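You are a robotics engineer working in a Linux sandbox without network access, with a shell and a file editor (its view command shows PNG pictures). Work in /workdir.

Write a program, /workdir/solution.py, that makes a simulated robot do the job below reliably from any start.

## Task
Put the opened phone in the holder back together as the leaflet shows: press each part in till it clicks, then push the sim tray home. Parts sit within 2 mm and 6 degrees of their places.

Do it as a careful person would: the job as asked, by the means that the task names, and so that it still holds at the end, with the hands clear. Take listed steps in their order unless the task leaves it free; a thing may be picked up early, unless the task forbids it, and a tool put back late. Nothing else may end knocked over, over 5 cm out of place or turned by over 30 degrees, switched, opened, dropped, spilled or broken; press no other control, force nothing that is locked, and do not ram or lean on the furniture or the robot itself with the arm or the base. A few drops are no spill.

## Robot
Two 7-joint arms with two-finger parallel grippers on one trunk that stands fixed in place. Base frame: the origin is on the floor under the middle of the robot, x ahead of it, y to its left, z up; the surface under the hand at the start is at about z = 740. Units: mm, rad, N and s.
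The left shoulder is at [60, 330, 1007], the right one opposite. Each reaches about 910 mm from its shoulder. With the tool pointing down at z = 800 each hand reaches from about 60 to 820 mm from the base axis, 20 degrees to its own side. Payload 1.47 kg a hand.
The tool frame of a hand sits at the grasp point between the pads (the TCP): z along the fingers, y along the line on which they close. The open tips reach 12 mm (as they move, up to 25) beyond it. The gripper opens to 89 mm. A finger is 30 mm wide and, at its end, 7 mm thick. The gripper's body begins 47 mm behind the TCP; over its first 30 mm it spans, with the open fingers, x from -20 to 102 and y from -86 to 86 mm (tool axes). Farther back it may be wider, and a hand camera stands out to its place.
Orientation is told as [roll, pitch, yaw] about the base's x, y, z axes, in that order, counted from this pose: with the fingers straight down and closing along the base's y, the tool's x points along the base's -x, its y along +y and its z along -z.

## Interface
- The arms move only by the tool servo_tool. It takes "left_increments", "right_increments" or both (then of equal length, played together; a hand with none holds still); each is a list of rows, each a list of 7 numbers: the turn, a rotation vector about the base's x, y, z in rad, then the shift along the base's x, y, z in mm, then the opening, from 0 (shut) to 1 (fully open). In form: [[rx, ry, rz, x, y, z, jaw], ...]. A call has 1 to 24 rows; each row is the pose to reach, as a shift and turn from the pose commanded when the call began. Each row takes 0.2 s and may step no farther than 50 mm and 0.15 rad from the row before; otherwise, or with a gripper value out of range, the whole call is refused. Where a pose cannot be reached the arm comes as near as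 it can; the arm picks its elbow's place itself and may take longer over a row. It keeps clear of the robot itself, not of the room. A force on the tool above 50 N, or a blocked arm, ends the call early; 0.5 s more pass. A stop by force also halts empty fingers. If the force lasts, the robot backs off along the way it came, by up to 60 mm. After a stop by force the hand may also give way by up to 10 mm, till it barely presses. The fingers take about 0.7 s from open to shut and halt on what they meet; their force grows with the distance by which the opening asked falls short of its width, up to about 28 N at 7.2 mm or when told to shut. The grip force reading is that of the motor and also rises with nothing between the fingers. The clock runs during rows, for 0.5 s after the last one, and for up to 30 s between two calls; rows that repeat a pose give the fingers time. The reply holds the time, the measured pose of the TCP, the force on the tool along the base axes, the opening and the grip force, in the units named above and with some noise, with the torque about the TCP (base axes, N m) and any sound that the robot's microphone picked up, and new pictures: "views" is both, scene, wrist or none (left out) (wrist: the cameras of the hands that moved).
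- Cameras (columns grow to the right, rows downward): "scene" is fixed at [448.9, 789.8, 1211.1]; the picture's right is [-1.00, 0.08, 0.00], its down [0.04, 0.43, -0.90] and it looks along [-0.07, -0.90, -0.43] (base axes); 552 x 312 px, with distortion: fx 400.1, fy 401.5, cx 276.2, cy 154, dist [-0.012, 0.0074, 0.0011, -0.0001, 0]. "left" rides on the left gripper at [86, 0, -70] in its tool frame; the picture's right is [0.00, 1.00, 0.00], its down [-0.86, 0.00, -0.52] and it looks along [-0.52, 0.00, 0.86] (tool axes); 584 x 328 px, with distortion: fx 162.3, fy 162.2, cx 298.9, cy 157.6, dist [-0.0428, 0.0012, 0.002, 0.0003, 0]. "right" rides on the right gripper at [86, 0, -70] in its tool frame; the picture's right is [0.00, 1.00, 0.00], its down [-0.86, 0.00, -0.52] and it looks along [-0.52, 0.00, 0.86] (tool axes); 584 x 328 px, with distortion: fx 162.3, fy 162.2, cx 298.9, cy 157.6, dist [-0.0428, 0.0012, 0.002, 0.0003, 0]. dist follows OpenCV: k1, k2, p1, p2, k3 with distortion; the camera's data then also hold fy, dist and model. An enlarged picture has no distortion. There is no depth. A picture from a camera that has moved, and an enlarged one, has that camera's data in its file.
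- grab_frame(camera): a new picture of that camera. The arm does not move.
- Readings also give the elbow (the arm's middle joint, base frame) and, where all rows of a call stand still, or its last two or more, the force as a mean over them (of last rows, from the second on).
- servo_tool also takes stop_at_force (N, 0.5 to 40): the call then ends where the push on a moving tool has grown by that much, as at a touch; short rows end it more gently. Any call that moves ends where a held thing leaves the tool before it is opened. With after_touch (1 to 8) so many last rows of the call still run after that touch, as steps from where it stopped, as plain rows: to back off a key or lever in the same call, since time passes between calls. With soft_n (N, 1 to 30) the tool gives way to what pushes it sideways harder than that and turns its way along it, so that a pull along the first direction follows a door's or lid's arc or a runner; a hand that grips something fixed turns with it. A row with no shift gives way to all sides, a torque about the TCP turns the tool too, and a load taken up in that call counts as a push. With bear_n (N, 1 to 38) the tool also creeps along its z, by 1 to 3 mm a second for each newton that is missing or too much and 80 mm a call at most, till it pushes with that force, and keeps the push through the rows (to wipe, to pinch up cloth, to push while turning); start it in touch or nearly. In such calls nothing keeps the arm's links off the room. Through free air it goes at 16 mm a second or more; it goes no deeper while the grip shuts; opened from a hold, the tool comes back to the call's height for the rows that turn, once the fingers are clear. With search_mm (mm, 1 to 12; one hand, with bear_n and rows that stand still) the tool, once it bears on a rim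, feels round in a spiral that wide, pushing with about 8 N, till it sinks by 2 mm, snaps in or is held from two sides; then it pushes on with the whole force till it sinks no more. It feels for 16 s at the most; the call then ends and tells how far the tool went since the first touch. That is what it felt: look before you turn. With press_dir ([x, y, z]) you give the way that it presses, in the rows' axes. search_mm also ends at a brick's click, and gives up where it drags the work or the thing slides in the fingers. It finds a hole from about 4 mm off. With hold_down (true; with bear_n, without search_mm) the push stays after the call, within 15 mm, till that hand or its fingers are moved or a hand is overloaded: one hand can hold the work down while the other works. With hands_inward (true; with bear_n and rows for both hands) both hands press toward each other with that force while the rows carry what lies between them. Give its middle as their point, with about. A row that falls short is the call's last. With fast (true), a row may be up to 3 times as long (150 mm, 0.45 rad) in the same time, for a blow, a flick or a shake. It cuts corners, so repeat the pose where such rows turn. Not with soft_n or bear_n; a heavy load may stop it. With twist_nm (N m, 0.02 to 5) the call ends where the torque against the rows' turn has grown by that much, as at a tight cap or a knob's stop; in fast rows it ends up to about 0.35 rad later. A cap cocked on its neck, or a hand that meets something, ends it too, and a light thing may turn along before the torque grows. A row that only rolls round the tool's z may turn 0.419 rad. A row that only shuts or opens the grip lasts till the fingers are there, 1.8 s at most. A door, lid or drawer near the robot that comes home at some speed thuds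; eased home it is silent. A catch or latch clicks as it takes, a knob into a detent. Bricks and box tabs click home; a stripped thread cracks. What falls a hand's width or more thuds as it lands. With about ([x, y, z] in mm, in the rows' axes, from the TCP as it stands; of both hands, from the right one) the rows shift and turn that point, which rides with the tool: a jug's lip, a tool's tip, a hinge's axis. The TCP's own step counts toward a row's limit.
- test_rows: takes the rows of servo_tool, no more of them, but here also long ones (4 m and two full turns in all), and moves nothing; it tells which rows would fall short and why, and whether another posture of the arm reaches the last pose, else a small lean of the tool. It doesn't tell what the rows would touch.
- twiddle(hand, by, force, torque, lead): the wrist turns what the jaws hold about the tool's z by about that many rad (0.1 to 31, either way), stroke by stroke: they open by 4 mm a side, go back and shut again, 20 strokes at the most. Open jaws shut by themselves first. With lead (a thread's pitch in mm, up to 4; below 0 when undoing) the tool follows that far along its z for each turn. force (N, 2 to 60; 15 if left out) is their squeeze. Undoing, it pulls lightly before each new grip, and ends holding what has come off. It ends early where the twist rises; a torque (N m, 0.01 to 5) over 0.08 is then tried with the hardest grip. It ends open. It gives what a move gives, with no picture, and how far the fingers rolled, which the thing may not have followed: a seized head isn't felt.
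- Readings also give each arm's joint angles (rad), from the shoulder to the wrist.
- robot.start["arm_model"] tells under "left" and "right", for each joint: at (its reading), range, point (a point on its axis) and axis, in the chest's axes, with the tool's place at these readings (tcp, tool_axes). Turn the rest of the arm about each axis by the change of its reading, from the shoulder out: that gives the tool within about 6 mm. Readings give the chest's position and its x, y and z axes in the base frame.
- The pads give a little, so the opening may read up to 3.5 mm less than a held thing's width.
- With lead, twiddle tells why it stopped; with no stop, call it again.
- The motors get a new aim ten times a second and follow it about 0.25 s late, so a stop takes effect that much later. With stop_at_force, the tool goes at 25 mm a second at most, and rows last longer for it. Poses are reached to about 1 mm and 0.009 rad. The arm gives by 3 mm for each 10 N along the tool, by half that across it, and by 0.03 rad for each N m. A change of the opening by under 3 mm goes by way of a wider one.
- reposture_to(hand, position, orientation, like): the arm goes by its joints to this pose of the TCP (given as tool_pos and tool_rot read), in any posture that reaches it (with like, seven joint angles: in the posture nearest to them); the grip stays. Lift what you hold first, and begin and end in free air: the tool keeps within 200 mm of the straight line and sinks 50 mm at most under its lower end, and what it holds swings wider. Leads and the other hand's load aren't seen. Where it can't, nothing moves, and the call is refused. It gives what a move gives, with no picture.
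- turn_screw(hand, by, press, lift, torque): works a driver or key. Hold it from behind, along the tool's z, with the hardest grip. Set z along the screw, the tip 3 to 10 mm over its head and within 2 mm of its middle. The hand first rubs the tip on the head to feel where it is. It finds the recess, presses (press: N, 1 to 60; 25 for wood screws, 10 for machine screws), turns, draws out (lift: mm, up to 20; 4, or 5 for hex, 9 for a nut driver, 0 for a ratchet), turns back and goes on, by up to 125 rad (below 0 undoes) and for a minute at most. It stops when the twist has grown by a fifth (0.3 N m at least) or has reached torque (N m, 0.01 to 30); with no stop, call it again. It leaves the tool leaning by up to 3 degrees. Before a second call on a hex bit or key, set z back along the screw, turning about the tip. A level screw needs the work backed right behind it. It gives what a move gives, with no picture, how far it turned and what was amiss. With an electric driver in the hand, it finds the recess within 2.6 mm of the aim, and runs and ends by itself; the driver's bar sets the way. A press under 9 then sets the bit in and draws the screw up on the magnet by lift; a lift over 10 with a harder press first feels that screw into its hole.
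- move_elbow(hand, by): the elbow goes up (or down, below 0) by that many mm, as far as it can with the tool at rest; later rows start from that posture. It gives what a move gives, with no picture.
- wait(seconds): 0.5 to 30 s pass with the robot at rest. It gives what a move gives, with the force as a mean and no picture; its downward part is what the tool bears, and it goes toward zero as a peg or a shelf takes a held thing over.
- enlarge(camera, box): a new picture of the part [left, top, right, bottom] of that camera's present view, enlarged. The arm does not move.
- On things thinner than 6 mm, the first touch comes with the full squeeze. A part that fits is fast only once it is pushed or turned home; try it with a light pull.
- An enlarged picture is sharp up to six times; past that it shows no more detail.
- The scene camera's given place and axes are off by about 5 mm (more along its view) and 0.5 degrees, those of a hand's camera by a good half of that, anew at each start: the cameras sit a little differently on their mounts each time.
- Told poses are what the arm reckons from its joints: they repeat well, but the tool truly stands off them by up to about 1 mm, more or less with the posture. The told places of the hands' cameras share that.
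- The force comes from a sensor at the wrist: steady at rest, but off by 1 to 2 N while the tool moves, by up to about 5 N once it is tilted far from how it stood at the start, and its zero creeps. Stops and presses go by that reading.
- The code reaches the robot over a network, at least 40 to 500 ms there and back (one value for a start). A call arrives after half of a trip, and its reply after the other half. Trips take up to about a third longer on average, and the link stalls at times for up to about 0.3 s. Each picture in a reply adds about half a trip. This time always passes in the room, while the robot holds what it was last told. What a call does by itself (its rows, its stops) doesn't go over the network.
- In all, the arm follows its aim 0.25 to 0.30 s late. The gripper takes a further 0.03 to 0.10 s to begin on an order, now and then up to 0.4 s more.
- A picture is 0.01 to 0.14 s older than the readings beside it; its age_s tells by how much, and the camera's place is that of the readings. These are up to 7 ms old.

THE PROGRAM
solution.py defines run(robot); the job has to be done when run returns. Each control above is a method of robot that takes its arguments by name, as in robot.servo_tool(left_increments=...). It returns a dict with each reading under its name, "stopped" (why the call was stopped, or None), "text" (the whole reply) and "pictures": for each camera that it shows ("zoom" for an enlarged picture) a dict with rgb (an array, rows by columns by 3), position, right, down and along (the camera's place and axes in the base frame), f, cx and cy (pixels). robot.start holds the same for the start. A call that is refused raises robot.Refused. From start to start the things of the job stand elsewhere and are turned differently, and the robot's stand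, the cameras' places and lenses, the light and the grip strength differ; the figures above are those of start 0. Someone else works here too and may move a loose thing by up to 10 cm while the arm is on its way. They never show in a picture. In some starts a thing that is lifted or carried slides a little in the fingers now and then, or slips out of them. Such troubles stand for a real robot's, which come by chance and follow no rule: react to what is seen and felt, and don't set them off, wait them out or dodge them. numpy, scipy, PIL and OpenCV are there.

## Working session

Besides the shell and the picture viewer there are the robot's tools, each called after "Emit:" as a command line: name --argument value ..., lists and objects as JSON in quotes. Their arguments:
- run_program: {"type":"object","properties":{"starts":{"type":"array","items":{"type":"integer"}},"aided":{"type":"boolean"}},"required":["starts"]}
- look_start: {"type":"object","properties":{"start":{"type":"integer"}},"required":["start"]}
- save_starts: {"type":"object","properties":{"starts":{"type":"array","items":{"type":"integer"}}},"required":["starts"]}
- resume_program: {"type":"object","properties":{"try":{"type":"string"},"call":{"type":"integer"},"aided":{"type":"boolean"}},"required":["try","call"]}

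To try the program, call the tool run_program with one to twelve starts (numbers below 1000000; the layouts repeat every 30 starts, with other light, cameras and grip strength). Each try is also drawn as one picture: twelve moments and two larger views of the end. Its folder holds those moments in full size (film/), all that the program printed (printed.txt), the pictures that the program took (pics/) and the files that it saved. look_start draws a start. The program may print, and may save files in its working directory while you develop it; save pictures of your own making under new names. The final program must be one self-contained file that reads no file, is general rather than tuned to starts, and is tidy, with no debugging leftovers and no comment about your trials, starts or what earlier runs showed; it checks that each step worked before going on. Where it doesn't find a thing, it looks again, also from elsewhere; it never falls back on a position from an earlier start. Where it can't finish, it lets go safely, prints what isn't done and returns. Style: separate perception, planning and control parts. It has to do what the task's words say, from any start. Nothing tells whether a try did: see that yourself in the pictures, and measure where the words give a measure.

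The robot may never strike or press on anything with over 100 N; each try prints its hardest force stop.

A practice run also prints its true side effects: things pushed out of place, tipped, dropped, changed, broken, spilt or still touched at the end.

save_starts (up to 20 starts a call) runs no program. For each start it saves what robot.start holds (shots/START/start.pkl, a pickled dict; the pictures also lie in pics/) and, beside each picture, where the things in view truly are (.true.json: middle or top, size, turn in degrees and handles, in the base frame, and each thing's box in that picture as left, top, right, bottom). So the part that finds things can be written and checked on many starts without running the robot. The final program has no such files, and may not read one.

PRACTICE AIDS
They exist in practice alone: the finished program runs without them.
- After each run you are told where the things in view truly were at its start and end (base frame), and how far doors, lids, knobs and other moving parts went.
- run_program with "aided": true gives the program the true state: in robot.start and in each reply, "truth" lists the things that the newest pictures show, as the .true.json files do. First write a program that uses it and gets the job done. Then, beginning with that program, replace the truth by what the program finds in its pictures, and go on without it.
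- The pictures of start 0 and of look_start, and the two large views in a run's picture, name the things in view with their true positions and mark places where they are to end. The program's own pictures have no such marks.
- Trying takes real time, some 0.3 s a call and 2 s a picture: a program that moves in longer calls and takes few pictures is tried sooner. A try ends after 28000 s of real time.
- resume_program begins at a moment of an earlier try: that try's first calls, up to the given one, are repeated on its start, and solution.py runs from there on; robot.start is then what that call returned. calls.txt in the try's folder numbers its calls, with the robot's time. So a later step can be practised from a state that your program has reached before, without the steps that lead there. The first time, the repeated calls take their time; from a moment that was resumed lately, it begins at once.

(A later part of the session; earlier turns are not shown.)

Emit:
run_program --starts '[432,433,435,439,442,447,448,449]' --aided true

```text
start 432: the program ran to its end; ended at 1102 s after 565 calls; force stops 0; side effects: none; picture: runs/051_start432/film.png
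truly, at the start (base frame, mm): loaded sim tray middle [592.0, -266.0, 755.0], turned -85.0 degrees; green main board middle [762.0, 177.0, 755.0], turned -112.0 degrees; blue charging board middle [651.0, 222.0, 756.0], turned -112.0 degrees; grey loudspeaker middle [625.0, 156.0, 756.0], turned -112.0 degrees; silver phone battery middle [738.0, -258.0, 756.0], turned -85.0 degrees; orange ribbon link middle [699.0, 181.0, 754.0], turned -22.0 degrees; black board shield middle [651.0, -265.0, 755.0], turned -85.0 degrees; teal back cover middle [690.0, -382.0, 759.0], turned -85.0 degrees; blue small parts mat middle [686.0, 148.0, 747.0], turned -112.0 degrees; opened teal phone middle [660.0, -100.0, 772.0], turned -90.0 degrees
truly, at the end (base frame, mm): loaded sim tray middle [592.0, -266.0, 755.0], turned -85.0 degrees; green main board middle [708.0, -112.0, 776.0], turned -90.0 degrees; large silver camera middle [737.0, 112.0, 757.0], turned -112.0 degrees; small gold camera middle [716.0, 61.0, 756.0], turned -112.0 degrees; black earpiece middle [661.0, 83.0, 756.0], turned -112.0 degrees; round vibration motor middle [605.0, 105.0, 756.0], turned -112.0 degrees; blue charging board middle [595.0, -97.0, 774.0], turned -89.0 degrees; grey loudspeaker middle [625.0, 156.0, 756.0], turned -112.0 degrees; silver phone battery middle [648.0, -102.0, 774.0], turned -90.0 degrees; orange ribbon link middle [647.0, -97.0, 776.0], turned -87.0 degrees; black board shield middle [651.0, -265.0, 755.0], turned -85.0 degrees; teal back cover middle [660.0, -102.0, 777.0], turned -90.0 degrees; blue large parts mat middle [686.0, -330.0, 750.0], turned -85.0 degrees; blue small parts mat middle [686.0, 148.0, 747.0], turned -112.0 degrees; opened teal phone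 middle [660.0, -102.0, 774.0], turned -90.0 degrees
FAILED []
real 710 s

start 433: the program crashed; ended at 1313 s after 679 calls; force stops 0; side effects: none; picture: runs/051_start433/film.png
truly, at the start (base frame, mm): loaded sim tray middle [587.0, -137.0, 755.0], turned -101.0 degrees; green main board middle [616.0, 330.0, 755.0], turned -73.0 degrees; large silver camera middle [637.0, 263.0, 757.0], turned -73.0 degrees; small gold camera middle [652.0, 210.0, 756.0], turned -73.0 degrees; blue charging board middle [502.0, 295.0, 756.0], turned -73.0 degrees; grey loudspeaker middle [522.0, 228.0, 756.0], turned -73.0 degrees; silver phone battery middle [730.0, -169.0, 756.0], turned -101.0 degrees; orange ribbon link middle [565.0, 293.0, 754.0], turned 17.0 degrees; black board shield middle [644.0, -152.0, 755.0], turned -101.0 degrees; teal back cover middle [649.0, -276.0, 759.0], turned -101.0 degrees; opened teal phone middle [610.0, 50.0, 772.0], turned -90.0 degrees; blue small parts mat middle [575.0, 260.0, 747.0], turned -73.0 degrees
truly, at the end (base frame, mm): loaded sim tray middle [587.0, -137.0, 755.0], turned -101.0 degrees; green main board middle [658.0, 40.0, 773.0], turned -91.0 degrees; large silver camera middle [637.0, 263.0, 757.0], turned -73.0 degrees; small gold camera middle [652.0, 210.0, 756.0], turned -73.0 degrees; black earpiece middle [595.0, 193.0, 756.0], turned -73.0 degrees; round vibration motor middle [538.0, 175.0, 756.0], turned -73.0 degrees; blue charging board middle [545.0, 55.0, 772.0], turned -89.0 degrees; grey loudspeaker middle [522.0, 228.0, 756.0], turned -73.0 degrees; silver phone battery middle [598.0, 50.0, 772.0], turned -90.0 degrees; orange ribbon link middle [597.0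, 54.0, 774.0], turned -90.0 degrees; black board shield middle [644.0, -152.0, 755.0], turned -101.0 degrees; teal back cover middle [610.0, 50.0, 776.0], turned -90.0 degrees; opened teal phone middle [610.0, 50.0, 772.0], turned -90.0 degrees; blue small parts mat middle [575.0, 260.0, 747.0], turned -73.0 degrees; blue large parts mat middle [660.0, -225.0, 750.0], turned -101.0 degrees; phone leaflet middle [950.0, 34.0, 873.0], turned -94.0 degrees
Traceback (most recent call last):
  File "solution.py", line 1927, in run
    _run2(robot)
    ~~~~~^^^^^^^
  File "solution.py", line 1897, in run
    try: _run(robot)
         ~~~~^^^^^^^
  File "solution.py", line 1804, in run
    assemble(hands)
    ~~~~~~~~^^^^^^^
  File "solution.py", line 1795, in assemble
    working.fit(part)
    ~~~~~~~~~~~^^^^^^
  File "solution.py", line 1855, in fit
    try: super().fit(part); RES.append(part.name+':True')
         ~~~~~~~~~~~^^^^^^
  File "solution.py", line 1584, in fit
    if self.advance(self.find(failures), failures):
       ~~~~~~~~~~~~^^^^^^^^^^^^^^^^^^^^^^^^^^^^^^^
  File "solution.py", line 1920, in advance
    note('-- round'); grip,place=plan_pinches(s.reach,s.relief(),s.part,pose,s.seat)[0]
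                                 ~~~~~~~~~~~~~~~~~~~~~~~~~~~~~~~~~~~~~~~~~~~~~~~~~~~^^^
IndexError: list index out of range

start 435: the program ran to its end; ended at 1328 s after 635 calls; force stops 0; side effects: none; picture: runs/051_start435/film.png
truly, at the start (base frame, mm): loaded sim tray middle [512.0, -245.0, 755.0], turned -120.0 degrees; green main board middle [563.0, 237.0, 755.0], turned -79.0 degrees; large silver camera middle [576.0, 169.0, 757.0], turned -79.0 degrees; small gold camera middle [587.0, 115.0, 756.0], turned -79.0 degrees; black earpiece middle [528.0, 103.0, 756.0], turned -79.0 degrees; round vibration motor middle [469.0, 91.0, 756.0], turned -79.0 degrees; blue charging board middle [445.0, 214.0, 756.0], turned -79.0 degrees; grey loudspeaker middle [459.0, 145.0, 756.0], turned -79.0 degrees; silver phone battery middle [637.0, -321.0, 756.0], turned -120.0 degrees; orange ribbon link middle [508.0, 206.0, 754.0], turned 11.0 degrees; black board shield middle [561.0, -277.0, 755.0], turned -120.0 degrees; teal back cover middle [527.0, -397.0, 759.0], turned -120.0 degrees; opened teal phone middle [510.0, -100.0, 772.0], turned -90.0 degrees; blue small parts mat middle [514.0, 172.0, 747.0], turned -79.0 degrees; blue large parts mat middle [553.0, -351.0, 750.0], turned -120.0 degrees
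truly, at the end (base frame, mm): loaded sim tray middle [512.0, -245.0, 755.0], turned -120.0 degrees; green main board middle [557.0, -109.0, 773.0], turned -90.0 degrees; large silver camera middle [576.0, 169.0, 757.0], turned -79.0 degrees; small gold camera middle [587.0, 115.0, 756.0], turned -79.0 degrees; black earpiece middle [528.0, 103.0, 756.0], turned -79.0 degrees; round vibration motor middle [469.0, 91.0, 756.0], turned -79.0 degrees; blue charging board middle [444.0, -95.0, 772.0], turned -90.0 degrees; grey loudspeaker middle [459.0, 145.0, 756.0], turned -79.0 degrees; orange ribbon link middle [496.0, -95.0, 774.0], turned -89.0 degrees; black board shield middle [561.0, -277.0, 755.0], turned -120.0 degrees; teal back cover middle [510.0, -100.0, 775.0], turned -90.0 degrees; blue large parts mat middle [553.0, -351.0, 750.0], turned -120.0 degrees; blue small parts mat middle [514.0, 172.0, 747.0], turned -79.0 degrees; opened teal phone middle [510.0, -100.0, 772.0], turned -90.0 degrees
FAILED []
real 883 s

start 439: the program crashed; ended at 818 s after 415 calls; force stops 0; side effects: none; picture: runs/051_start439/film.png
truly, at the start (base frame, mm): loaded sim tray middle [571.0, -196.0, 755.0], turned -93.0 degrees; green main board middle [641.0, 262.0, 755.0], turned -70.0 degrees; large silver camera middle [664.0, 196.0, 757.0], turned -70.0 degrees; small gold camera middle [683.0, 144.0, 756.0], turned -70.0 degrees; blue charging board middle [528.0, 222.0, 756.0], turned -70.0 degrees; grey loudspeaker middle [551.0, 156.0, 756.0], turned -70.0 degrees; silver phone battery middle [717.0, -208.0, 756.0], turned -93.0 degrees; orange ribbon link middle [591.0, 223.0, 754.0], turned 20.0 degrees; black board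 shield middle [629.0, -203.0, 755.0], turned -93.0 degrees; teal back cover middle [651.0, -325.0, 759.0], turned -93.0 degrees; opened teal phone middle [660.0, 0.0, 772.0], turned -90.0 degrees; blue large parts mat middle [655.0, -273.0, 750.0], turned -93.0 degrees; blue small parts mat middle [603.0, 190.0, 747.0], turned -70.0 degrees
truly, at the end (base frame, mm): loaded sim tray middle [571.0, -196.0, 755.0], turned -93.0 degrees; green main board middle [708.0, -10.0, 773.0], turned -91.0 degrees; large silver camera middle [664.0, 196.0, 757.0], turned -70.0 degrees; small gold camera middle [683.0, 144.0, 756.0], turned -70.0 degrees; black earpiece middle [626.0, 124.0, 756.0], turned -70.0 degrees; round vibration motor middle [570.0, 104.0, 756.0], turned -70.0 degrees; blue charging board middle [595.0, 4.0, 772.0], turned -90.0 degrees; grey loudspeaker middle [551.0, 156.0, 756.0], turned -70.0 degrees; silver phone battery middle [648.0, 0.0, 772.0], turned -90.0 degrees; orange ribbon link middle [647.0, 4.0, 774.0], turned -96.0 degrees; black board shield middle [629.0, -203.0, 755.0], turned -93.0 degrees; teal back cover middle [660.0, -1.0, 776.0], turned -90.0 degrees; opened teal phone middle [660.0, 0.0, 772.0], turned -90.0 degrees; blue small parts mat middle [603.0, 190.0, 747.0], turned -70.0 degrees; blue large parts mat middle [655.0, -273.0, 750.0], turned -93.0 degrees; phone leaflet middle [985.0, -25.0, 873.0], turned -95.0 degrees
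Traceback (most recent call last):
  File "solution.py", line 1927, in run
    _run2(robot)
    ~~~~~^^^^^^^
  File "solution.py", line 1897, in run
    try: _run(robot)
         ~~~~^^^^^^^
  File "solution.py", line 1804, in run
    assemble(hands)
    ~~~~~~~~^^^^^^^
  File "solution.py", line 1795, in assemble
    working.fit(part)
    ~~~~~~~~~~~^^^^^^
  File "solution.py", line 1855, in fit
    try: super().fit(part); RES.append(part.name+':True')
         ~~~~~~~~~~~^^^^^^
  File "solution.py", line 1584, in fit
    if self.advance(self.find(failures), failures):
       ~~~~~~~~~~~~^^^^^^^^^^^^^^^^^^^^^^^^^^^^^^^
  File "solution.py", line 1920, in advance
    note('-- round'); grip,place=plan_pinches(s.reach,s.relief(),s.part,pose,s.seat)[0]
                                 ~~~~~~~~~~~~~~~~~~~~~~~~~~~~~~~~~~~~~~~~~~~~~~~~~~~^^^
IndexError: list index out of range

start 442: the program ran to its end; ended at 1238 s after 589 calls; force stops 0; side effects: none; picture: runs/051_start442/film.png
truly, at the start (base frame, mm): loaded sim tray middle [515.0, -314.0, 755.0], turned -99.0 degrees; green main board middle [644.0, 82.0, 755.0], turned -118.0 degrees; large silver camera middle [611.0, 20.0, 757.0], turned -118.0 degrees; small gold camera middle [585.0, -29.0, 756.0], turned -118.0 degrees; black earpiece middle [532.0, 0.0, 756.0], turned -118.0 degrees; blue charging board middle [538.0, 138.0, 756.0], turned -118.0 degrees; grey loudspeaker middle [505.0, 76.0, 756.0], turned -118.0 degrees; silver phone battery middle [659.0, -340.0, 756.0], turned -99.0 degrees; orange ribbon link middle [582.0, 92.0, 754.0], turned -28.0 degrees; black board shield middle [572.0, -327.0, 755.0], turned -99.0 degrees; teal back cover middle [583.0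, -450.0, 759.0], turned -99.0 degrees; opened teal phone middle [560.0, -150.0, 772.0], turned -90.0 degrees; blue small parts mat middle [565.0, 61.0, 747.0], turned -118.0 degrees; blue large parts mat middle [591.0, -399.0, 750.0], turned -99.0 degrees
truly, at the end (base frame, mm): loaded sim tray middle [515.0, -314.0, 755.0], turned -99.0 degrees; green main board middle [607.0, -159.0, 773.0], turned -91.0 degrees; large silver camera middle [611.0, 20.0, 757.0], turned -118.0 degrees; small gold camera middle [585.0, -29.0, 756.0], turned -118.0 degrees; black earpiece middle [532.0, 0.0, 756.0], turned -118.0 degrees; round vibration motor middle [479.0, 28.0, 756.0], turned -118.0 degrees; blue charging board middle [494.0, -145.0, 772.0], turned -90.0 degrees; grey loudspeaker middle [505.0, 76.0, 756.0], turned -118.0 degrees; orange ribbon link middle [546.0, -145.0, 774.0], turned -91.0 degrees; black board shield middle [572.0, -327.0, 755.0], turned -99.0 degrees; teal back cover middle [560.0, -149.0, 775.0], turned -90.0 degrees; blue large parts mat middle [591.0, -399.0, 750.0], turned -99.0 degrees; opened teal phone middle [560.0, -149.0, 772.0], turned -90.0 degrees; blue small parts mat middle [565.0, 61.0, 747.0], turned -118.0 degrees; phone leaflet middle [916.0, -229.0, 873.0], turned -93.0 degrees
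FAILED []
real 867 s

start 447: the program ran to its end; ended at 1273 s after 638 calls; force stops 0; side effects: none; picture: runs/051_start447/film.png
truly, at the start (base frame, mm): loaded sim tray middle [594.0, -88.0, 755.0], turned -113.0 degrees; green main board middle [756.0, 322.0, 755.0], turned -109.0 degrees; large silver camera middle [733.0, 256.0, 757.0], turned -109.0 degrees; small gold camera middle [715.0, 204.0, 756.0], turned -109.0 degrees; blue charging board middle [643.0, 361.0, 756.0], turned -109.0 degrees; grey loudspeaker middle [620.0, 295.0, 756.0], turned -109.0 degrees; silver phone battery middle [726.0, -150.0, 756.0], turned -113.0 degrees; orange ribbon link middle [693.0, 323.0, 754.0], turned -19.0 degrees; black board shield middle [645.0, -115.0, 755.0], turned -113.0 degrees; teal back cover middle [625.0, -237.0, 759.0], turned -113.0 degrees; blue small parts mat middle [682.0, 290.0, 747.0], turned -109.0 degrees; opened teal phone middle [660.0, 50.0, 772.0], turned -90.0 degrees; blue large parts mat middle [646.0, -189.0, 750.0], turned -113.0 degrees
truly, at the end (base frame, mm): loaded sim tray middle [594.0, -88.0, 755.0], turned -113.0 degrees; green main board middle [707.0, 40.0, 773.0], turned -90.0 degrees; large silver camera middle [733.0, 256.0, 757.0], turned -109.0 degrees; small gold camera middle [715.0, 204.0, 756.0], turned -109.0 degrees; black earpiece middle [659.0, 224.0, 756.0], turned -109.0 degrees; round vibration motor middle [602.0, 243.0, 756.0], turned -109.0 degrees; blue charging board middle [594.0, 54.0, 772.0], turned -90.0 degrees; grey loudspeaker middle [620.0, 295.0, 756.0], turned -109.0 degrees; orange ribbon link middle [646.0, 54.0, 774.0], turned -90.0 degrees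; black board shield middle [645.0, -115.0, 755.0], turned -113.0 degrees; teal back cover middle [660.0, 50.0, 775.0], turned -90.0 degrees; blue small parts mat middle [682.0, 290.0, 747.0], turned -109.0 degrees; blue large parts mat middle [646.0, -189.0, 750.0], turned -113.0 degrees; opened teal phone middle [660.0, 50.0, 772.0], turned -90.0 degrees
FAILED []
real 926 s

start 448: the program ran to its end; ended at 1116 s after 575 calls; force stops 0; side effects: none; picture: runs/051_start448/film.png
truly, at the start (base frame, mm): loaded sim tray middle [376.0, -313.0, 755.0], turned -115.0 degrees; green main board middle [538.0, 141.0, 755.0], turned -86.0 degrees; large silver camera middle [543.0, 71.0, 757.0], turned -86.0 degrees; small gold camera middle [546.0, 16.0, 756.0], turned -86.0 degrees; blue charging board middle [418.0, 133.0, 756.0], turned -86.0 degrees; grey loudspeaker middle [423.0, 63.0, 756.0], turned -86.0 degrees; silver phone battery middle [507.0, -378.0, 756.0], turned -115.0 degrees; orange ribbon link middle [480.0, 117.0, 754.0], turned 4.0 degrees; black board shield middle [427.0, -341.0, 755.0], turned -115.0 degrees; teal back cover middle [404.0, -462.0, 759.0], turned -115.0 degrees; opened teal phone middle [460.0, -150.0, 772.0], turned -90.0 degrees; blue small parts mat middle [482.0, 82.0, 747.0], turned -86.0 degrees; blue large parts mat middle [426.0, -415.0, 750.0], turned -115.0 degrees; phone leaflet middle [731.0, -160.0, 873.0], turned -89.0 degrees
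truly, at the end (base frame, mm): loaded sim tray middle [376.0, -313.0, 755.0], turned -115.0 degrees; green main board middle [508.0, -160.0, 773.0], turned -90.0 degrees; large silver camera middle [543.0, 71.0, 757.0], turned -86.0 degrees; small gold camera middle [546.0, 16.0, 756.0], turned -86.0 degrees; black earpiece middle [487.0, 12.0, 756.0], turned -86.0 degrees; round vibration motor middle [427.0, 8.0, 756.0], turned -86.0 degrees; blue charging board middle [395.0, -145.0, 772.0], turned -90.0 degrees; grey loudspeaker middle [423.0, 63.0, 756.0], turned -86.0 degrees; orange ribbon link middle [447.0, -145.0, 774.0], turned -93.0 degrees; black board shield middle [427.0, -341.0, 755.0], turned -115.0 degrees; teal back cover middle [460.0, -150.0, 775.0], turned -90.0 degrees; blue large parts mat middle [426.0, -415.0, 750.0], turned -115.0 degrees; opened teal phone middle [460.0, -150.0, 772.0], turned -90.0 degrees; phone leaflet middle [731.0, -160.0, 873.0], turned -89.0 degrees; blue small parts mat middle [482.0, 82.0, 747.0], turned -86.0 degrees
FAILED []
real 722 s

start 449: the program ran to its end; ended at 1308 s after 669 calls; force stops 0; side effects: none; picture: runs/051_start449/film.png
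truly, at the start (base frame, mm): loaded sim tray middle [506.0, -243.0, 755.0], turned -81.0 degrees; green main board middle [589.0, 268.0, 755.0], turned -63.0 degrees; large silver camera middle [621.0, 205.0, 757.0], turned -63.0 degrees; small gold camera middle [646.0, 156.0, 756.0], turned -63.0 degrees; black earpiece middle [593.0, 129.0, 756.0], turned -63.0 degrees; blue charging board middle [483.0, 213.0, 756.0], turned -63.0 degrees; grey loudspeaker middle [514.0, 151.0, 756.0], turned -63.0 degrees; silver phone battery middle [651.0, -223.0, 756.0], turned -81.0 degrees; orange ribbon link middle [545.0, 222.0, 754.0], turned 27.0 degrees; black board shield middle [564.0, -237.0, 755.0], turned -81.0 degrees; teal back cover middle [612.0, -351.0, 759.0], turned -81.0 degrees; opened teal phone middle [610.0, -50.0, 772.0], turned -90.0 degrees; blue small parts mat middle [561.0, 191.0, 747.0], turned -63.0 degrees; blue large parts mat middle [604.0, -300.0, 750.0], turned -81.0 degrees
truly, at the end (base frame, mm): loaded sim tray middle [506.0, -243.0, 755.0], turned -81.0 degrees; green main board middle [657.0, -60.0, 773.0], turned -89.0 degrees; large silver camera middle [621.0, 205.0, 757.0], turned -63.0 degrees; small gold camera middle [646.0, 156.0, 756.0], turned -63.0 degrees; black earpiece middle [593.0, 129.0, 756.0], turned -63.0 degrees; round vibration motor middle [539.0, 102.0, 756.0], turned -63.0 degrees; blue charging board middle [544.0, -45.0, 772.0], turned -90.0 degrees; grey loudspeaker middle [514.0, 151.0, 756.0], turned -63.0 degrees; silver phone battery middle [597.0, -50.0, 772.0], turned -90.0 degrees; orange ribbon link middle [596.0, -45.0, 774.0], turned -89.0 degrees; black board shield middle [564.0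, -237.0, 755.0], turned -81.0 degrees; teal back cover middle [610.0, -50.0, 775.0], turned -90.0 degrees; blue large parts mat middle [604.0, -300.0, 750.0], turned -81.0 degrees; blue small parts mat middle [561.0, 191.0, 747.0], turned -63.0 degrees; opened teal phone middle [610.0, -50.0, 772.0], turned -90.0 degrees
FAILED []
real 941 s
```

```bash
cd /workdir; ls; wc -l src/*
```

```text
core_dev.py
devlib.py
dg.sh
ed.py
ex.py
explib.py
final.py
land.py
lz.py
mk.sh
mont.py
old
part.sh
pics
runs
sh.py
shots
solution.py
src
st.py
start0
t1.py
t2.py
t3.py
t4.py
t5.py
t6.py
t7.py
t8.py
t9.py
tail_c.py
tail_drop.py
tail_e.py
tail_flat.py
tail_full.py
tail_m.py
tail_t.py
tail_x.py
unused.py
   15 src/a_head.py
   66 src/b_geom.py
   95 src/c_models.py
   64 src/d_view.py
  190 src/e_shape.py
  151 src/f_locate.py
  357 src/g_plan.py
  181 src/h_arm.py
  271 src/i_job.py
  391 src/j_fit.py
   31 src/k_run.py
 1812 total
Run042: ribbon sometimes turns 10 deg at release and STILL CLICKS (must verify pose after the click); finger drag holds torsion (rotate the finger to rotate the part)
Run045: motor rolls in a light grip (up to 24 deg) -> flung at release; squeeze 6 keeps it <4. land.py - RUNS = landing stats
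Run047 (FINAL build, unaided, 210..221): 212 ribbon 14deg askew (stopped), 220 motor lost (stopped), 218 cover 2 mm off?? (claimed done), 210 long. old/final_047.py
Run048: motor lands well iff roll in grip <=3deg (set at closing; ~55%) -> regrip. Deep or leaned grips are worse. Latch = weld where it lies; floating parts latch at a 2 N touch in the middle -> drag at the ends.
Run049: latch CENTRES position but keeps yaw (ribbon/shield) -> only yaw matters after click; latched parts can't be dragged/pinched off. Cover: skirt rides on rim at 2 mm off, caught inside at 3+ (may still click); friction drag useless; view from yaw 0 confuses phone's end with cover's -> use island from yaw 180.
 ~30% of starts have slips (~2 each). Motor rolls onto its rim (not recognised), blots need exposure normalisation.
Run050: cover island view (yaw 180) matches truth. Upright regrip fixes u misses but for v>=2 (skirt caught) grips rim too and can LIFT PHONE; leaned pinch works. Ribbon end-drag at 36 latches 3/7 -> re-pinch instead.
```

```bash
cd /workdir; cat src/j*
```

```text
# ---------------------------------------------------------------------------------------------------------------------
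# The job: handling the parts
# ---------------------------------------------------------------------------------------------------------------------

SQUEEZE = {"vibration motor": 6, "battery": 3.5, "cover": 4}  # else 2.5; a firm grip keeps the round motor level
ATTEMPTS = 14
SLOT_SEARCH = sorted(product((0, 1.1, -1.1), (0, 0.4, -0.4, 0.8, -0.8, 1.3, -1.3)),  # along the phone, and up
                     key=lambda step: np.hypot(0.7 * step[0], step[1]))


class Handler(Finder):
    """Grips, carries, lays down, draws along and presses the part."""

    def reach_for(self, pose, grip):
        """Lower the open fingers round the part, after a last look at it. Gives its pose."""
        arm, part = self.arm, self.part
        up = np.cross(np.cross((pose * grip.hand).axes[:, 1], [0, 0, 1]), (pose * grip.hand).axes[:, 1])
        rise = 16 - min(part.hold[2] + 3, 0) + self.shape.radius * np.sin(pose.tilt)
        self.go((pose * grip.hand).shifted(rise * up), grip.width + 14)
        view = arm.look(at(*pose.origin), self.shape.radius + 5)
        match = locate(view, self.shape, pose, 4, 0.05 if part.symmetry else 0, (1, 1, 0.02, 1e-3, 1e-3, 0.05))
        note("before grip", part.name, match, view, pose)
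        if match.score > 0.6 - 0.12 * (not grip.slack) and match.colour > 0.45:
            pose = match.pose
        elif not grip.slack:
            raise Trouble("it is no longer where it was")
        hand = pose * grip.hand
        above = hand.shifted(up * (grip.slack and grip.slack + 2))
        if arm.move(above, pace=3.5, opening=grip.width + 7, stop_at_force=3):
            raise Trouble("the fingers met something on their way down")
        if grip.slack:
            arm.feel(hand.origin - arm.aim.origin)
            note("* pinch short by", (arm.pose.origin - hand.origin) @ up, "slack", grip.slack)
        else:
            arm.settle(hand, (0.6, 0.6, 0.5))
        return pose

    def lift(self, grip, held):
        arm = self.arm
        note("grip", arm.gap, arm.read("grip_force"), round(np.degrees(grip.hand.tilt)))
        self.held = held
        arm.move(*(arm.aim.raised(up) for up in (4, 8, 20)), pace=12, rest=0)
        if not arm.holds(grip.width):
            raise Trouble("it did not stay in the fingers")

    def see_gripped(self, guess, sag):
        """A picture of the part between the fingers, and its pose there."""
        view = self.arm.look(guess, self.shape.radius + 3)
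        match = locate(view, self.shape, guess, 4, 0, (2, 2, sag, 0.1, 0.2, 0.05))
        note("gripped", self.part.name, match, view, guess)
        if match.score < 0.5:
            raise Trouble("it is not to be seen between the fingers")
        return view, match.pose

    def shut_flat(self, pose, grip):
        """Shut the fingers on the part, again and again till it does not tip. Gives its picture and its pose."""
        for _ in range(6):
            self.arm.ease_fingers(grip.width - SQUEEZE.get(self.part.name, 2.5))
            view, seen = self.see_gripped(pose, 3)
            if abs(seen.axes[:, 2] @ self.arm.pose.axes[:, 1]) < 0.045:
                return view, seen
            self.arm.ease_fingers(grip.width + 4)
        raise Trouble("it tips over in the fingers")

    def pick(self, pose, grip):
        pose = self.reach_for(pose, grip)
        if self.part is MOTOR and not grip.slack:  # held tipped, it would be flung aside when let go
            self.shut_flat(pose, grip)
        else:
            self.arm.ease_fingers(grip.width - SQUEEZE.get(self.part.name, 2.5) - (1.2 if grip.slack else 0))
        held = self.arm.pose.inverse() * pose
        held.origin[1] = grip.hand.inverse().origin[1]
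        self.lift(grip, held)

    def release(self):
        arm = self.arm
        self.held = None
        arm.ease_fingers(arm.gap + 5)
        arm.move(arm.aim.raised(4), arm.aim.raised(30), pace=16)

    def approach(self, hand):
        """Carry the part to a hand pose in the phone's frame, and measure the phone from there or from aside."""
        for aside in (0, 30, 60, 90, 120):
            stand = hand.shifted([0, aside * self.reach.outward, aside / 4])
            marks = self.marks_in_sight(stand, stand * self.held, self.arm.gap)
            if marks and self.reach.allows(self.phone * stand):
                self.go(self.phone * stand)
                if self.refresh_phone(marks):
                    break
        if not self.arm.is_at(self.phone * hand, 6):
            self.go(self.phone * hand)

    def set_down(self, grip, place):
        """Line the held part up over a place, lower it till it or the fingers touch, and let it go."""
        arm = self.arm
        self.see_in_hand(grip)
        now = arm.pose * self.held
        over = at(*place.origin[:2], now.origin[2] - 3, place.yaw)
        hand = over * self.held.inverse()
        if now.tilt < 0.06 or not self.reach.allows(hand, hand.raised(-10)):
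            hand = over * now.levelled().inverse() * arm.pose
        arm.move(hand, pace=4, stop_at_force=4)
        aim = hand
        for _ in range(4):
            arm.feel([0, 0, place.origin[2] - (arm.pose * self.held).origin[2] - 3], 1.5)
            miss = (arm.pose.origin - hand.origin) * [1, 1, 0]
            note("down", bool(arm.reply["stopped"]), miss, (arm.pose * self.held).origin[2] - place.origin[2])
            if not arm.holds(grip.width):
                raise Trouble("it left the fingers")
            if np.linalg.norm(miss) < 0.4:
                break
            aim = aim.shifted(-0.3 * miss)
            arm.move(Frame([*aim.origin[:2], arm.pose.origin[2] + 3], hand.axes), pace=4)
        if grip.slack:
            arm.move(arm.aim.raised(0.7))
        self.release()

    def lay_down(self):
        """Put the held part down on the mat, as nearly right side up as the hand can turn it."""
        arm = self.arm
        hand, place = plan_laying(self.reach, self.relief(), self.mat, self.part, arm.pose, self.held, arm.gap)
        note("* lay down", place, np.degrees(place.tilt), np.degrees((hand * self.held).tilt), "hand", hand, np.degrees(hand.tilt))
        self.go(hand.raised(18))
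        arm.move(hand.raised(7), pace=4, stop_at_force=4)
        arm.feel([0, 0, -12], 1.5)
        note("* touched", arm.pose.origin - hand.origin, arm.gap)
        self.whereabouts = place
        self.release()

    def drag(self, spot, shift, swing=0.0, force=4.0):
        """Bear with a fingertip on a spot of a part that lies in the phone, and draw and turn the part with it."""
        arm = self.arm
        self.touch(spot, 4.5)
        pressed, pivot = arm.aim.raised(-GIVE * force), at(*spot)
        lag = (0.4 + 0.07 * force) * shift / max(np.linalg.norm(shift), 1)
        goal = pivot.shifted(shift + lag) * at(yaw=swing) * pivot.inverse() * pressed
        arm.move(pressed, goal, pace=1.5, stop_at_force=force + 6)
        note("* dragged", force, shift, np.degrees(swing), arm.read("wrist_force"), bool(arm.reply["stopped"]))
        arm.move(arm.aim.raised(2 + GIVE * force), arm.aim.raised(14 + GIVE * force), pace=12, rest=0)

    def shove(self, hand, shift):
        """Lower the shut fingers to just above the ground at that pose, and push what lies before them by the shift."""
        arm = self.arm
        self.go(hand.raised(20), 0)
        if arm.move(hand.raised(3), pace=4, stop_at_force=4):
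            raise Trouble("the fingers met something on their way down")
        start = arm.aim.raised(0.5) if arm.feel([0, 0, -4]) else hand.raised(0.7)
        stuck = arm.move(start, start.shifted(shift), pace=4, stop_at_force=8) and arm.is_at(start, 12)
        note("* shoved", shift, arm.pose.origin - start.origin, arm.read("wrist_force"))
        back = arm.aim.shifted(-5 * shift / np.linalg.norm(shift))
        arm.move(back, back.raised(12), pace=8, rest=0)
        if stuck:
            raise Trouble("it is stuck")

    def press(self, part, forces=(5, 9)):
        """Press on a part in the phone, harder each time, till it clicks."""
        arm, owed = self.arm, self.progress.owed
        crown = (self.phone * part.seat).place(part.crown)
        self.touch(crown + [0, 0, 1], 4, 3)
        note("press", 3, arm.pose.place(CORNER)[2] - crown[2], self.progress.owed)
        for force in forces:
            if self.progress.owed < max(owed, 1):
                break
            arm.feel([0, 0, -3 - 0.7 * force], force)
            note("press", force, arm.pose.place(CORNER)[2] - crown[2], self.progress.owed)
        arm.move(arm.aim.raised(12), pace=6, rest=0)

    def let_go(self):
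        """After a mishap, empty the hand where that does no harm."""
        arm = self.arm
        if self.held and arm.grips:
            with suppress(Trouble):
                self.lay_down()
        if self.held and arm.grips:
            arm.feel([0, 0, self.table - arm.pose.origin[2]], 2, 4)
        if self.held:
            self.whereabouts, self.held = (arm.pose * self.held).levelled(), None
        arm.move(arm.aim.raised(2), opening=arm.gap + 5, rest=3)


class Fitter(Handler):
    """Brings one part after another home, whatever happens to it on the way."""

    def fit(self, part):
        self.part, self.whereabouts, failures, losses = part, None, 0, 0
        self.progress.owed, self.progress.pops = int(part is not TRAY), 0
        if part is COVER:  # it will hide the phone
            self.face_seat()
            self.refresh_phone(phone_with(self.progress.fitted))
        for _ in range(ATTEMPTS):
            try:
                if self.advance(self.find(failures), failures):
                    self.progress.fitted.append(part)
                    return
                failures = 0
            except Trouble as trouble:
                note("RETRY", trouble)
                reason, failures, losses = trouble, failures + 1, losses + isinstance(trouble, Lost)
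                if losses == 2 or isinstance(trouble, Jammed):
                    raise
                self.let_go()
        raise Trouble(reason if failures else "it does not come to lie as it should")

    def find(self, failures):
        """The part's pose. A quick look serves where it lies on its pedestal or in its place; else it is hunted for."""
        part, last, pose = self.part, self.whereabouts, None
        if last is None or failures % 3 != 2 and lies_at(part, last, self.mat * part.rest, 3, 0.08):
            pose = self.find_on_mat()
            if pose:
                self.overviews[PARTS.index(part)] = self.overlook()
                note("overview", part.name, self.overviews[PARTS.index(part)])
        elif failures % 3 != 2 and part is not TRAY and lies_at(part, last, self.seat, NEAR, 0.1):
            pose = self.find_in_phone(last.yaw)
        elif not failures and abs(last.tilt - QUARTER) < 0.1:
            pose = self.confirm(self.shape, last)
        self.whereabouts = pose or self.hunt((last or self.mat * part.rest).origin)
        return self.whereabouts

    def advance(self, pose, failures):
        """Take the next step with the part at that pose, another one after each failure. Tells whether it is home."""
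        part = self.part
        if part is not TRAY and lies_at(part, pose, self.seat, NEAR, 0.6):
            if self.progress.owed <= 0 or failures % 3 != 2 and fit_to_bed(part, offset(part, pose, self.seat)):
                self.bed_in(pose, *((0.6, (5, 9, 15)) if failures else (1.5, (5, 9))))
                return True
        rest = self.mat * part.rest
        if lies_at(part, pose, rest, 5, 0.08) and abs(pose.origin[2] - rest.origin[2]) < 3 and failures % 3 != 2:
            pose = rest * offset(part, pose, rest)
            if part is TRAY:
                return self.fit_tray(pose)
            plans = [(plan_grip(self.reach, part, pose, self.seat), self.seat)]
        else:
            plans = plan_pinches(self.reach, self.relief(), part, pose, rest if part is TRAY else self.seat)
        if not plans or failures % 5 == 4:
            shoves = plan_shoves(self.reach, self.relief(), part, pose)
            if shoves:
                self.shove(*shoves[failures % len(shoves)])
            elif np.all(abs(self.phone.read(pose.origin)) < (80, 38, 14)):
                inward = (self.phone.origin - pose.origin) * [1, 1, 0]
                self.drag(pose.place(box_points(self.shape, 0)).max(0), 12 * inward / np.linalg.norm(inward))
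            else:
                raise Trouble("the fingers cannot get at it")
            return False
        grip, place = plans[max(failures - 1, 0) % len(plans)]
        if grip.slack:
            note("* pinch", len(plans), np.degrees((pose * grip.hand).tilt), pose * grip.hand, "to", place)
        self.pick(pose, grip)
        self.deliver(grip, place)
        return False

    def deliver(self, grip, place):
        """Take the held part to its place in the phone, or the sim tray to its pedestal, or lay it down."""
        if place is None:
            self.lay_down()
        elif self.part is TRAY:
            self.go((place * grip.hand).raised(14))
            self.set_down(grip, place)
            self.whereabouts = None
        else:
            seat = self.phone.inverse() * place
            self.approach((seat * grip.hand).raised(14))
            self.set_down(grip, self.phone * seat * at(*MISS.pop(self.part.name, ())))
            self.whereabouts = self.phone * seat

    def draw_in(self, pose, tolerance):
        """Bring a part that lies near its place into it."""
        part = self.part
        for force in (4, 4, 5, 7, None):
            local = offset(part, pose, self.seat).levelled()
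            self.whereabouts = at(*self.seat.origin, pose.yaw - local.yaw)
            if self.progress.owed <= 0 or lined_up(part, local, tolerance) or sits(part, local) and not force:
                return
            if not force:
                raise Trouble("it does not slide into its place")
            spot = (self.seat * local).place(part.crown)
            self.drag(spot, (self.seat.place(part.crown) - spot) * [1, 1, 0], -local.yaw, force)
            pose = self.find_in_phone(self.whereabouts.yaw)
            if pose is None:
                raise Trouble("it has gone astray")

    def bed_in(self, pose, tolerance, forces):
        """Bring the part into its place and press it till it clicks."""
        part = self.part
        self.draw_in(pose, tolerance)
        self.press(part, forces)
        self.refasten()
        if self.progress.owed > 0:
            raise Trouble("it does not click")
        if part in UNGUIDED:
            looks = (self.find_in_phone(self.whereabouts.yaw) for _ in range(3))
            if not any(pose and sits(part, offset(part, pose, self.seat)) for pose in looks):
                raise Jammed("it has clicked in askew")

    def refasten(self):
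        """Press again what has been heard to spring out, beginning with the parts nearest to the one in work."""
        def distance(part):
            apart = abs(part.seat.read(self.part.seat.origin)[:2]) - SHAPES[part.name].half
            return np.linalg.norm(np.maximum(apart, 0))

        for part in sorted(reversed(self.progress.fitted), key=distance):
            if 0 < self.progress.owed <= self.progress.pops:
                self.press(part)

    # --- the sim tray

    def grip_tray(self, pose, grip):
        """Grip the tray flat and lift it. Gives how far off the camera is when it judges its distance by its size."""
        pose = self.reach_for(pose, grip)
        view, seen = self.shut_flat(pose, grip)
        flat = view.slide(seen, pose.origin[2])
        bias = (flat.origin - seen.origin) @ self.arm.pose.axes
        self.lift(grip, self.arm.pose.inverse() * flat)
        return bias

    def feel_cover(self, grip):
        """The height of the phone's floor, by a touch on the cover with the tips that reach below the held tray."""
        arm = self.arm
        tips = [[x, 0, -tip_depth(grip.width)] for x in (-FINGER, FINGER)]
        hand = self.phone * at(TRAY.seat.origin[0]) * grip.hand
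        hand = hand.raised(self.phone.origin[2] + COVER_TOP - hand.place(tips)[:, 2].min())
        self.go(hand.raised(9))
        arm.move(hand.raised(4), pace=4, stop_at_force=4)
        if not arm.feel([0, 0, -8]):
            raise Trouble("the fingers did not feel the cover")
        return arm.pose.place(tips)[:, 2].min() - COVER_TOP

    def slide_in(self, grip, bias):
        """Feed the held tray into its slot till the fingers are nearly at the phone. Gives its pose there."""
        def feed(distance, force):
            arm.feel(distance * inward, force)
            note("slot", mouth.read((arm.pose * self.held).origin), arm.read("wrist_force"))
            return mouth.read((arm.pose * self.held).origin)[1]

        arm = self.arm
        floor = self.feel_cover(grip)
        self.approach(MOUTH * at(0, -8) * self.held.inverse())
        note("floor felt - seen", floor - self.phone.origin[2])
        self.phone = at(*self.phone.origin[:2], floor, self.phone.yaw)
        seen = self.see_gripped(arm.pose * self.held.shifted(-bias), 1)[1]
        self.held = (arm.pose.inverse() * seen).shifted(bias)
        mouth, inward = self.phone * MOUTH, self.phone.axes[:, 1]
        for aside, height in SLOT_SEARCH:
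            hand = mouth * at(aside, -4, height) * self.held.inverse()
            arm.move(hand, pace=4)
            arm.settle(hand, (0.35, 1, 0.2), hop=-3 * inward)
            depth = feed(11, 1.5)
            for _ in range(2):
                if 1.2 < depth < 5:  # caught on the edge of the floor inside
                    arm.move(arm.aim.shifted(-0.7 * inward).raised(0.35))
                    depth = feed(5, 3)
            if depth > 5 and feed(13.5 - depth, 3) > 10:
                return arm.pose * self.held
            arm.move(arm.aim.shifted(-(mouth.read((arm.pose * self.held).origin)[1] + 4) * inward), pace=3)
            if not arm.holds(grip.width):
                raise Trouble("it left the fingers")
        raise Trouble("it does not enter its slot")

    def push_tray(self, height, lean, force):
        """Push on the end of the tray, lightly: a hard push at the phone's side would spring the cover."""
        arm, inward = self.arm, self.phone.axes[:, 1]
        hand = self.phone * at(TRAY.seat.origin[0], -SIDE - 22, height, -QUARTER, max(lean, 0.3)) * at(*-CORNER)
        self.go(hand, 0)
        arm.settle(hand, (2, 2, 0.3), hop=-3 * inward)
        arm.feel(25 * inward, force, 1.2)
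        note("pushed", -SIDE - self.phone.read(arm.pose.place(CORNER))[1], self.phone.read(arm.pose.place(CORNER))[2] - height)
        arm.move(arm.aim.shifted(-20 * inward), pace=8)

    def see_overhang(self):
        slot = self.phone * at(TRAY.seat.origin[0], -SIDE - 8)
        self.face(slot.origin, 55)
        view = self.arm.look(slot, 24)
        note("* overhang", "-", view, tray_overhang(view, self.phone), dict(phone=(self.phone.origin, self.phone.axes)))
        return tray_overhang(view, self.phone)

    def fit_tray(self, pose):
        arm = self.arm
        grip = plan_grip(self.reach, TRAY, pose, self.phone * MOUTH * at(0, 15))
        tray = self.slide_in(grip, self.grip_tray(pose, grip))
        height, self.held, self.whereabouts = self.phone.read(tray.origin)[2] - 0.3, None, tray
        arm.ease_fingers(grip.width + 8)
        arm.move(*(arm.aim.shifted(-back * self.phone.axes[:, 1]) for back in (6, 20)), pace=8)
        if self.see_overhang() < 6:
            raise Trouble("it did not stay in its slot")
        for force, lower in ((3, 0), (3, 0.7), (4, 0), (6, 0.7), (9, 0)):
            self.refasten()
            self.push_tray(height - lower, grip.hand.tilt, force)
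            if self.see_overhang() < 0.8 and self.progress.owed <= 0:
                return True
        raise Jammed("it does not go home")
```

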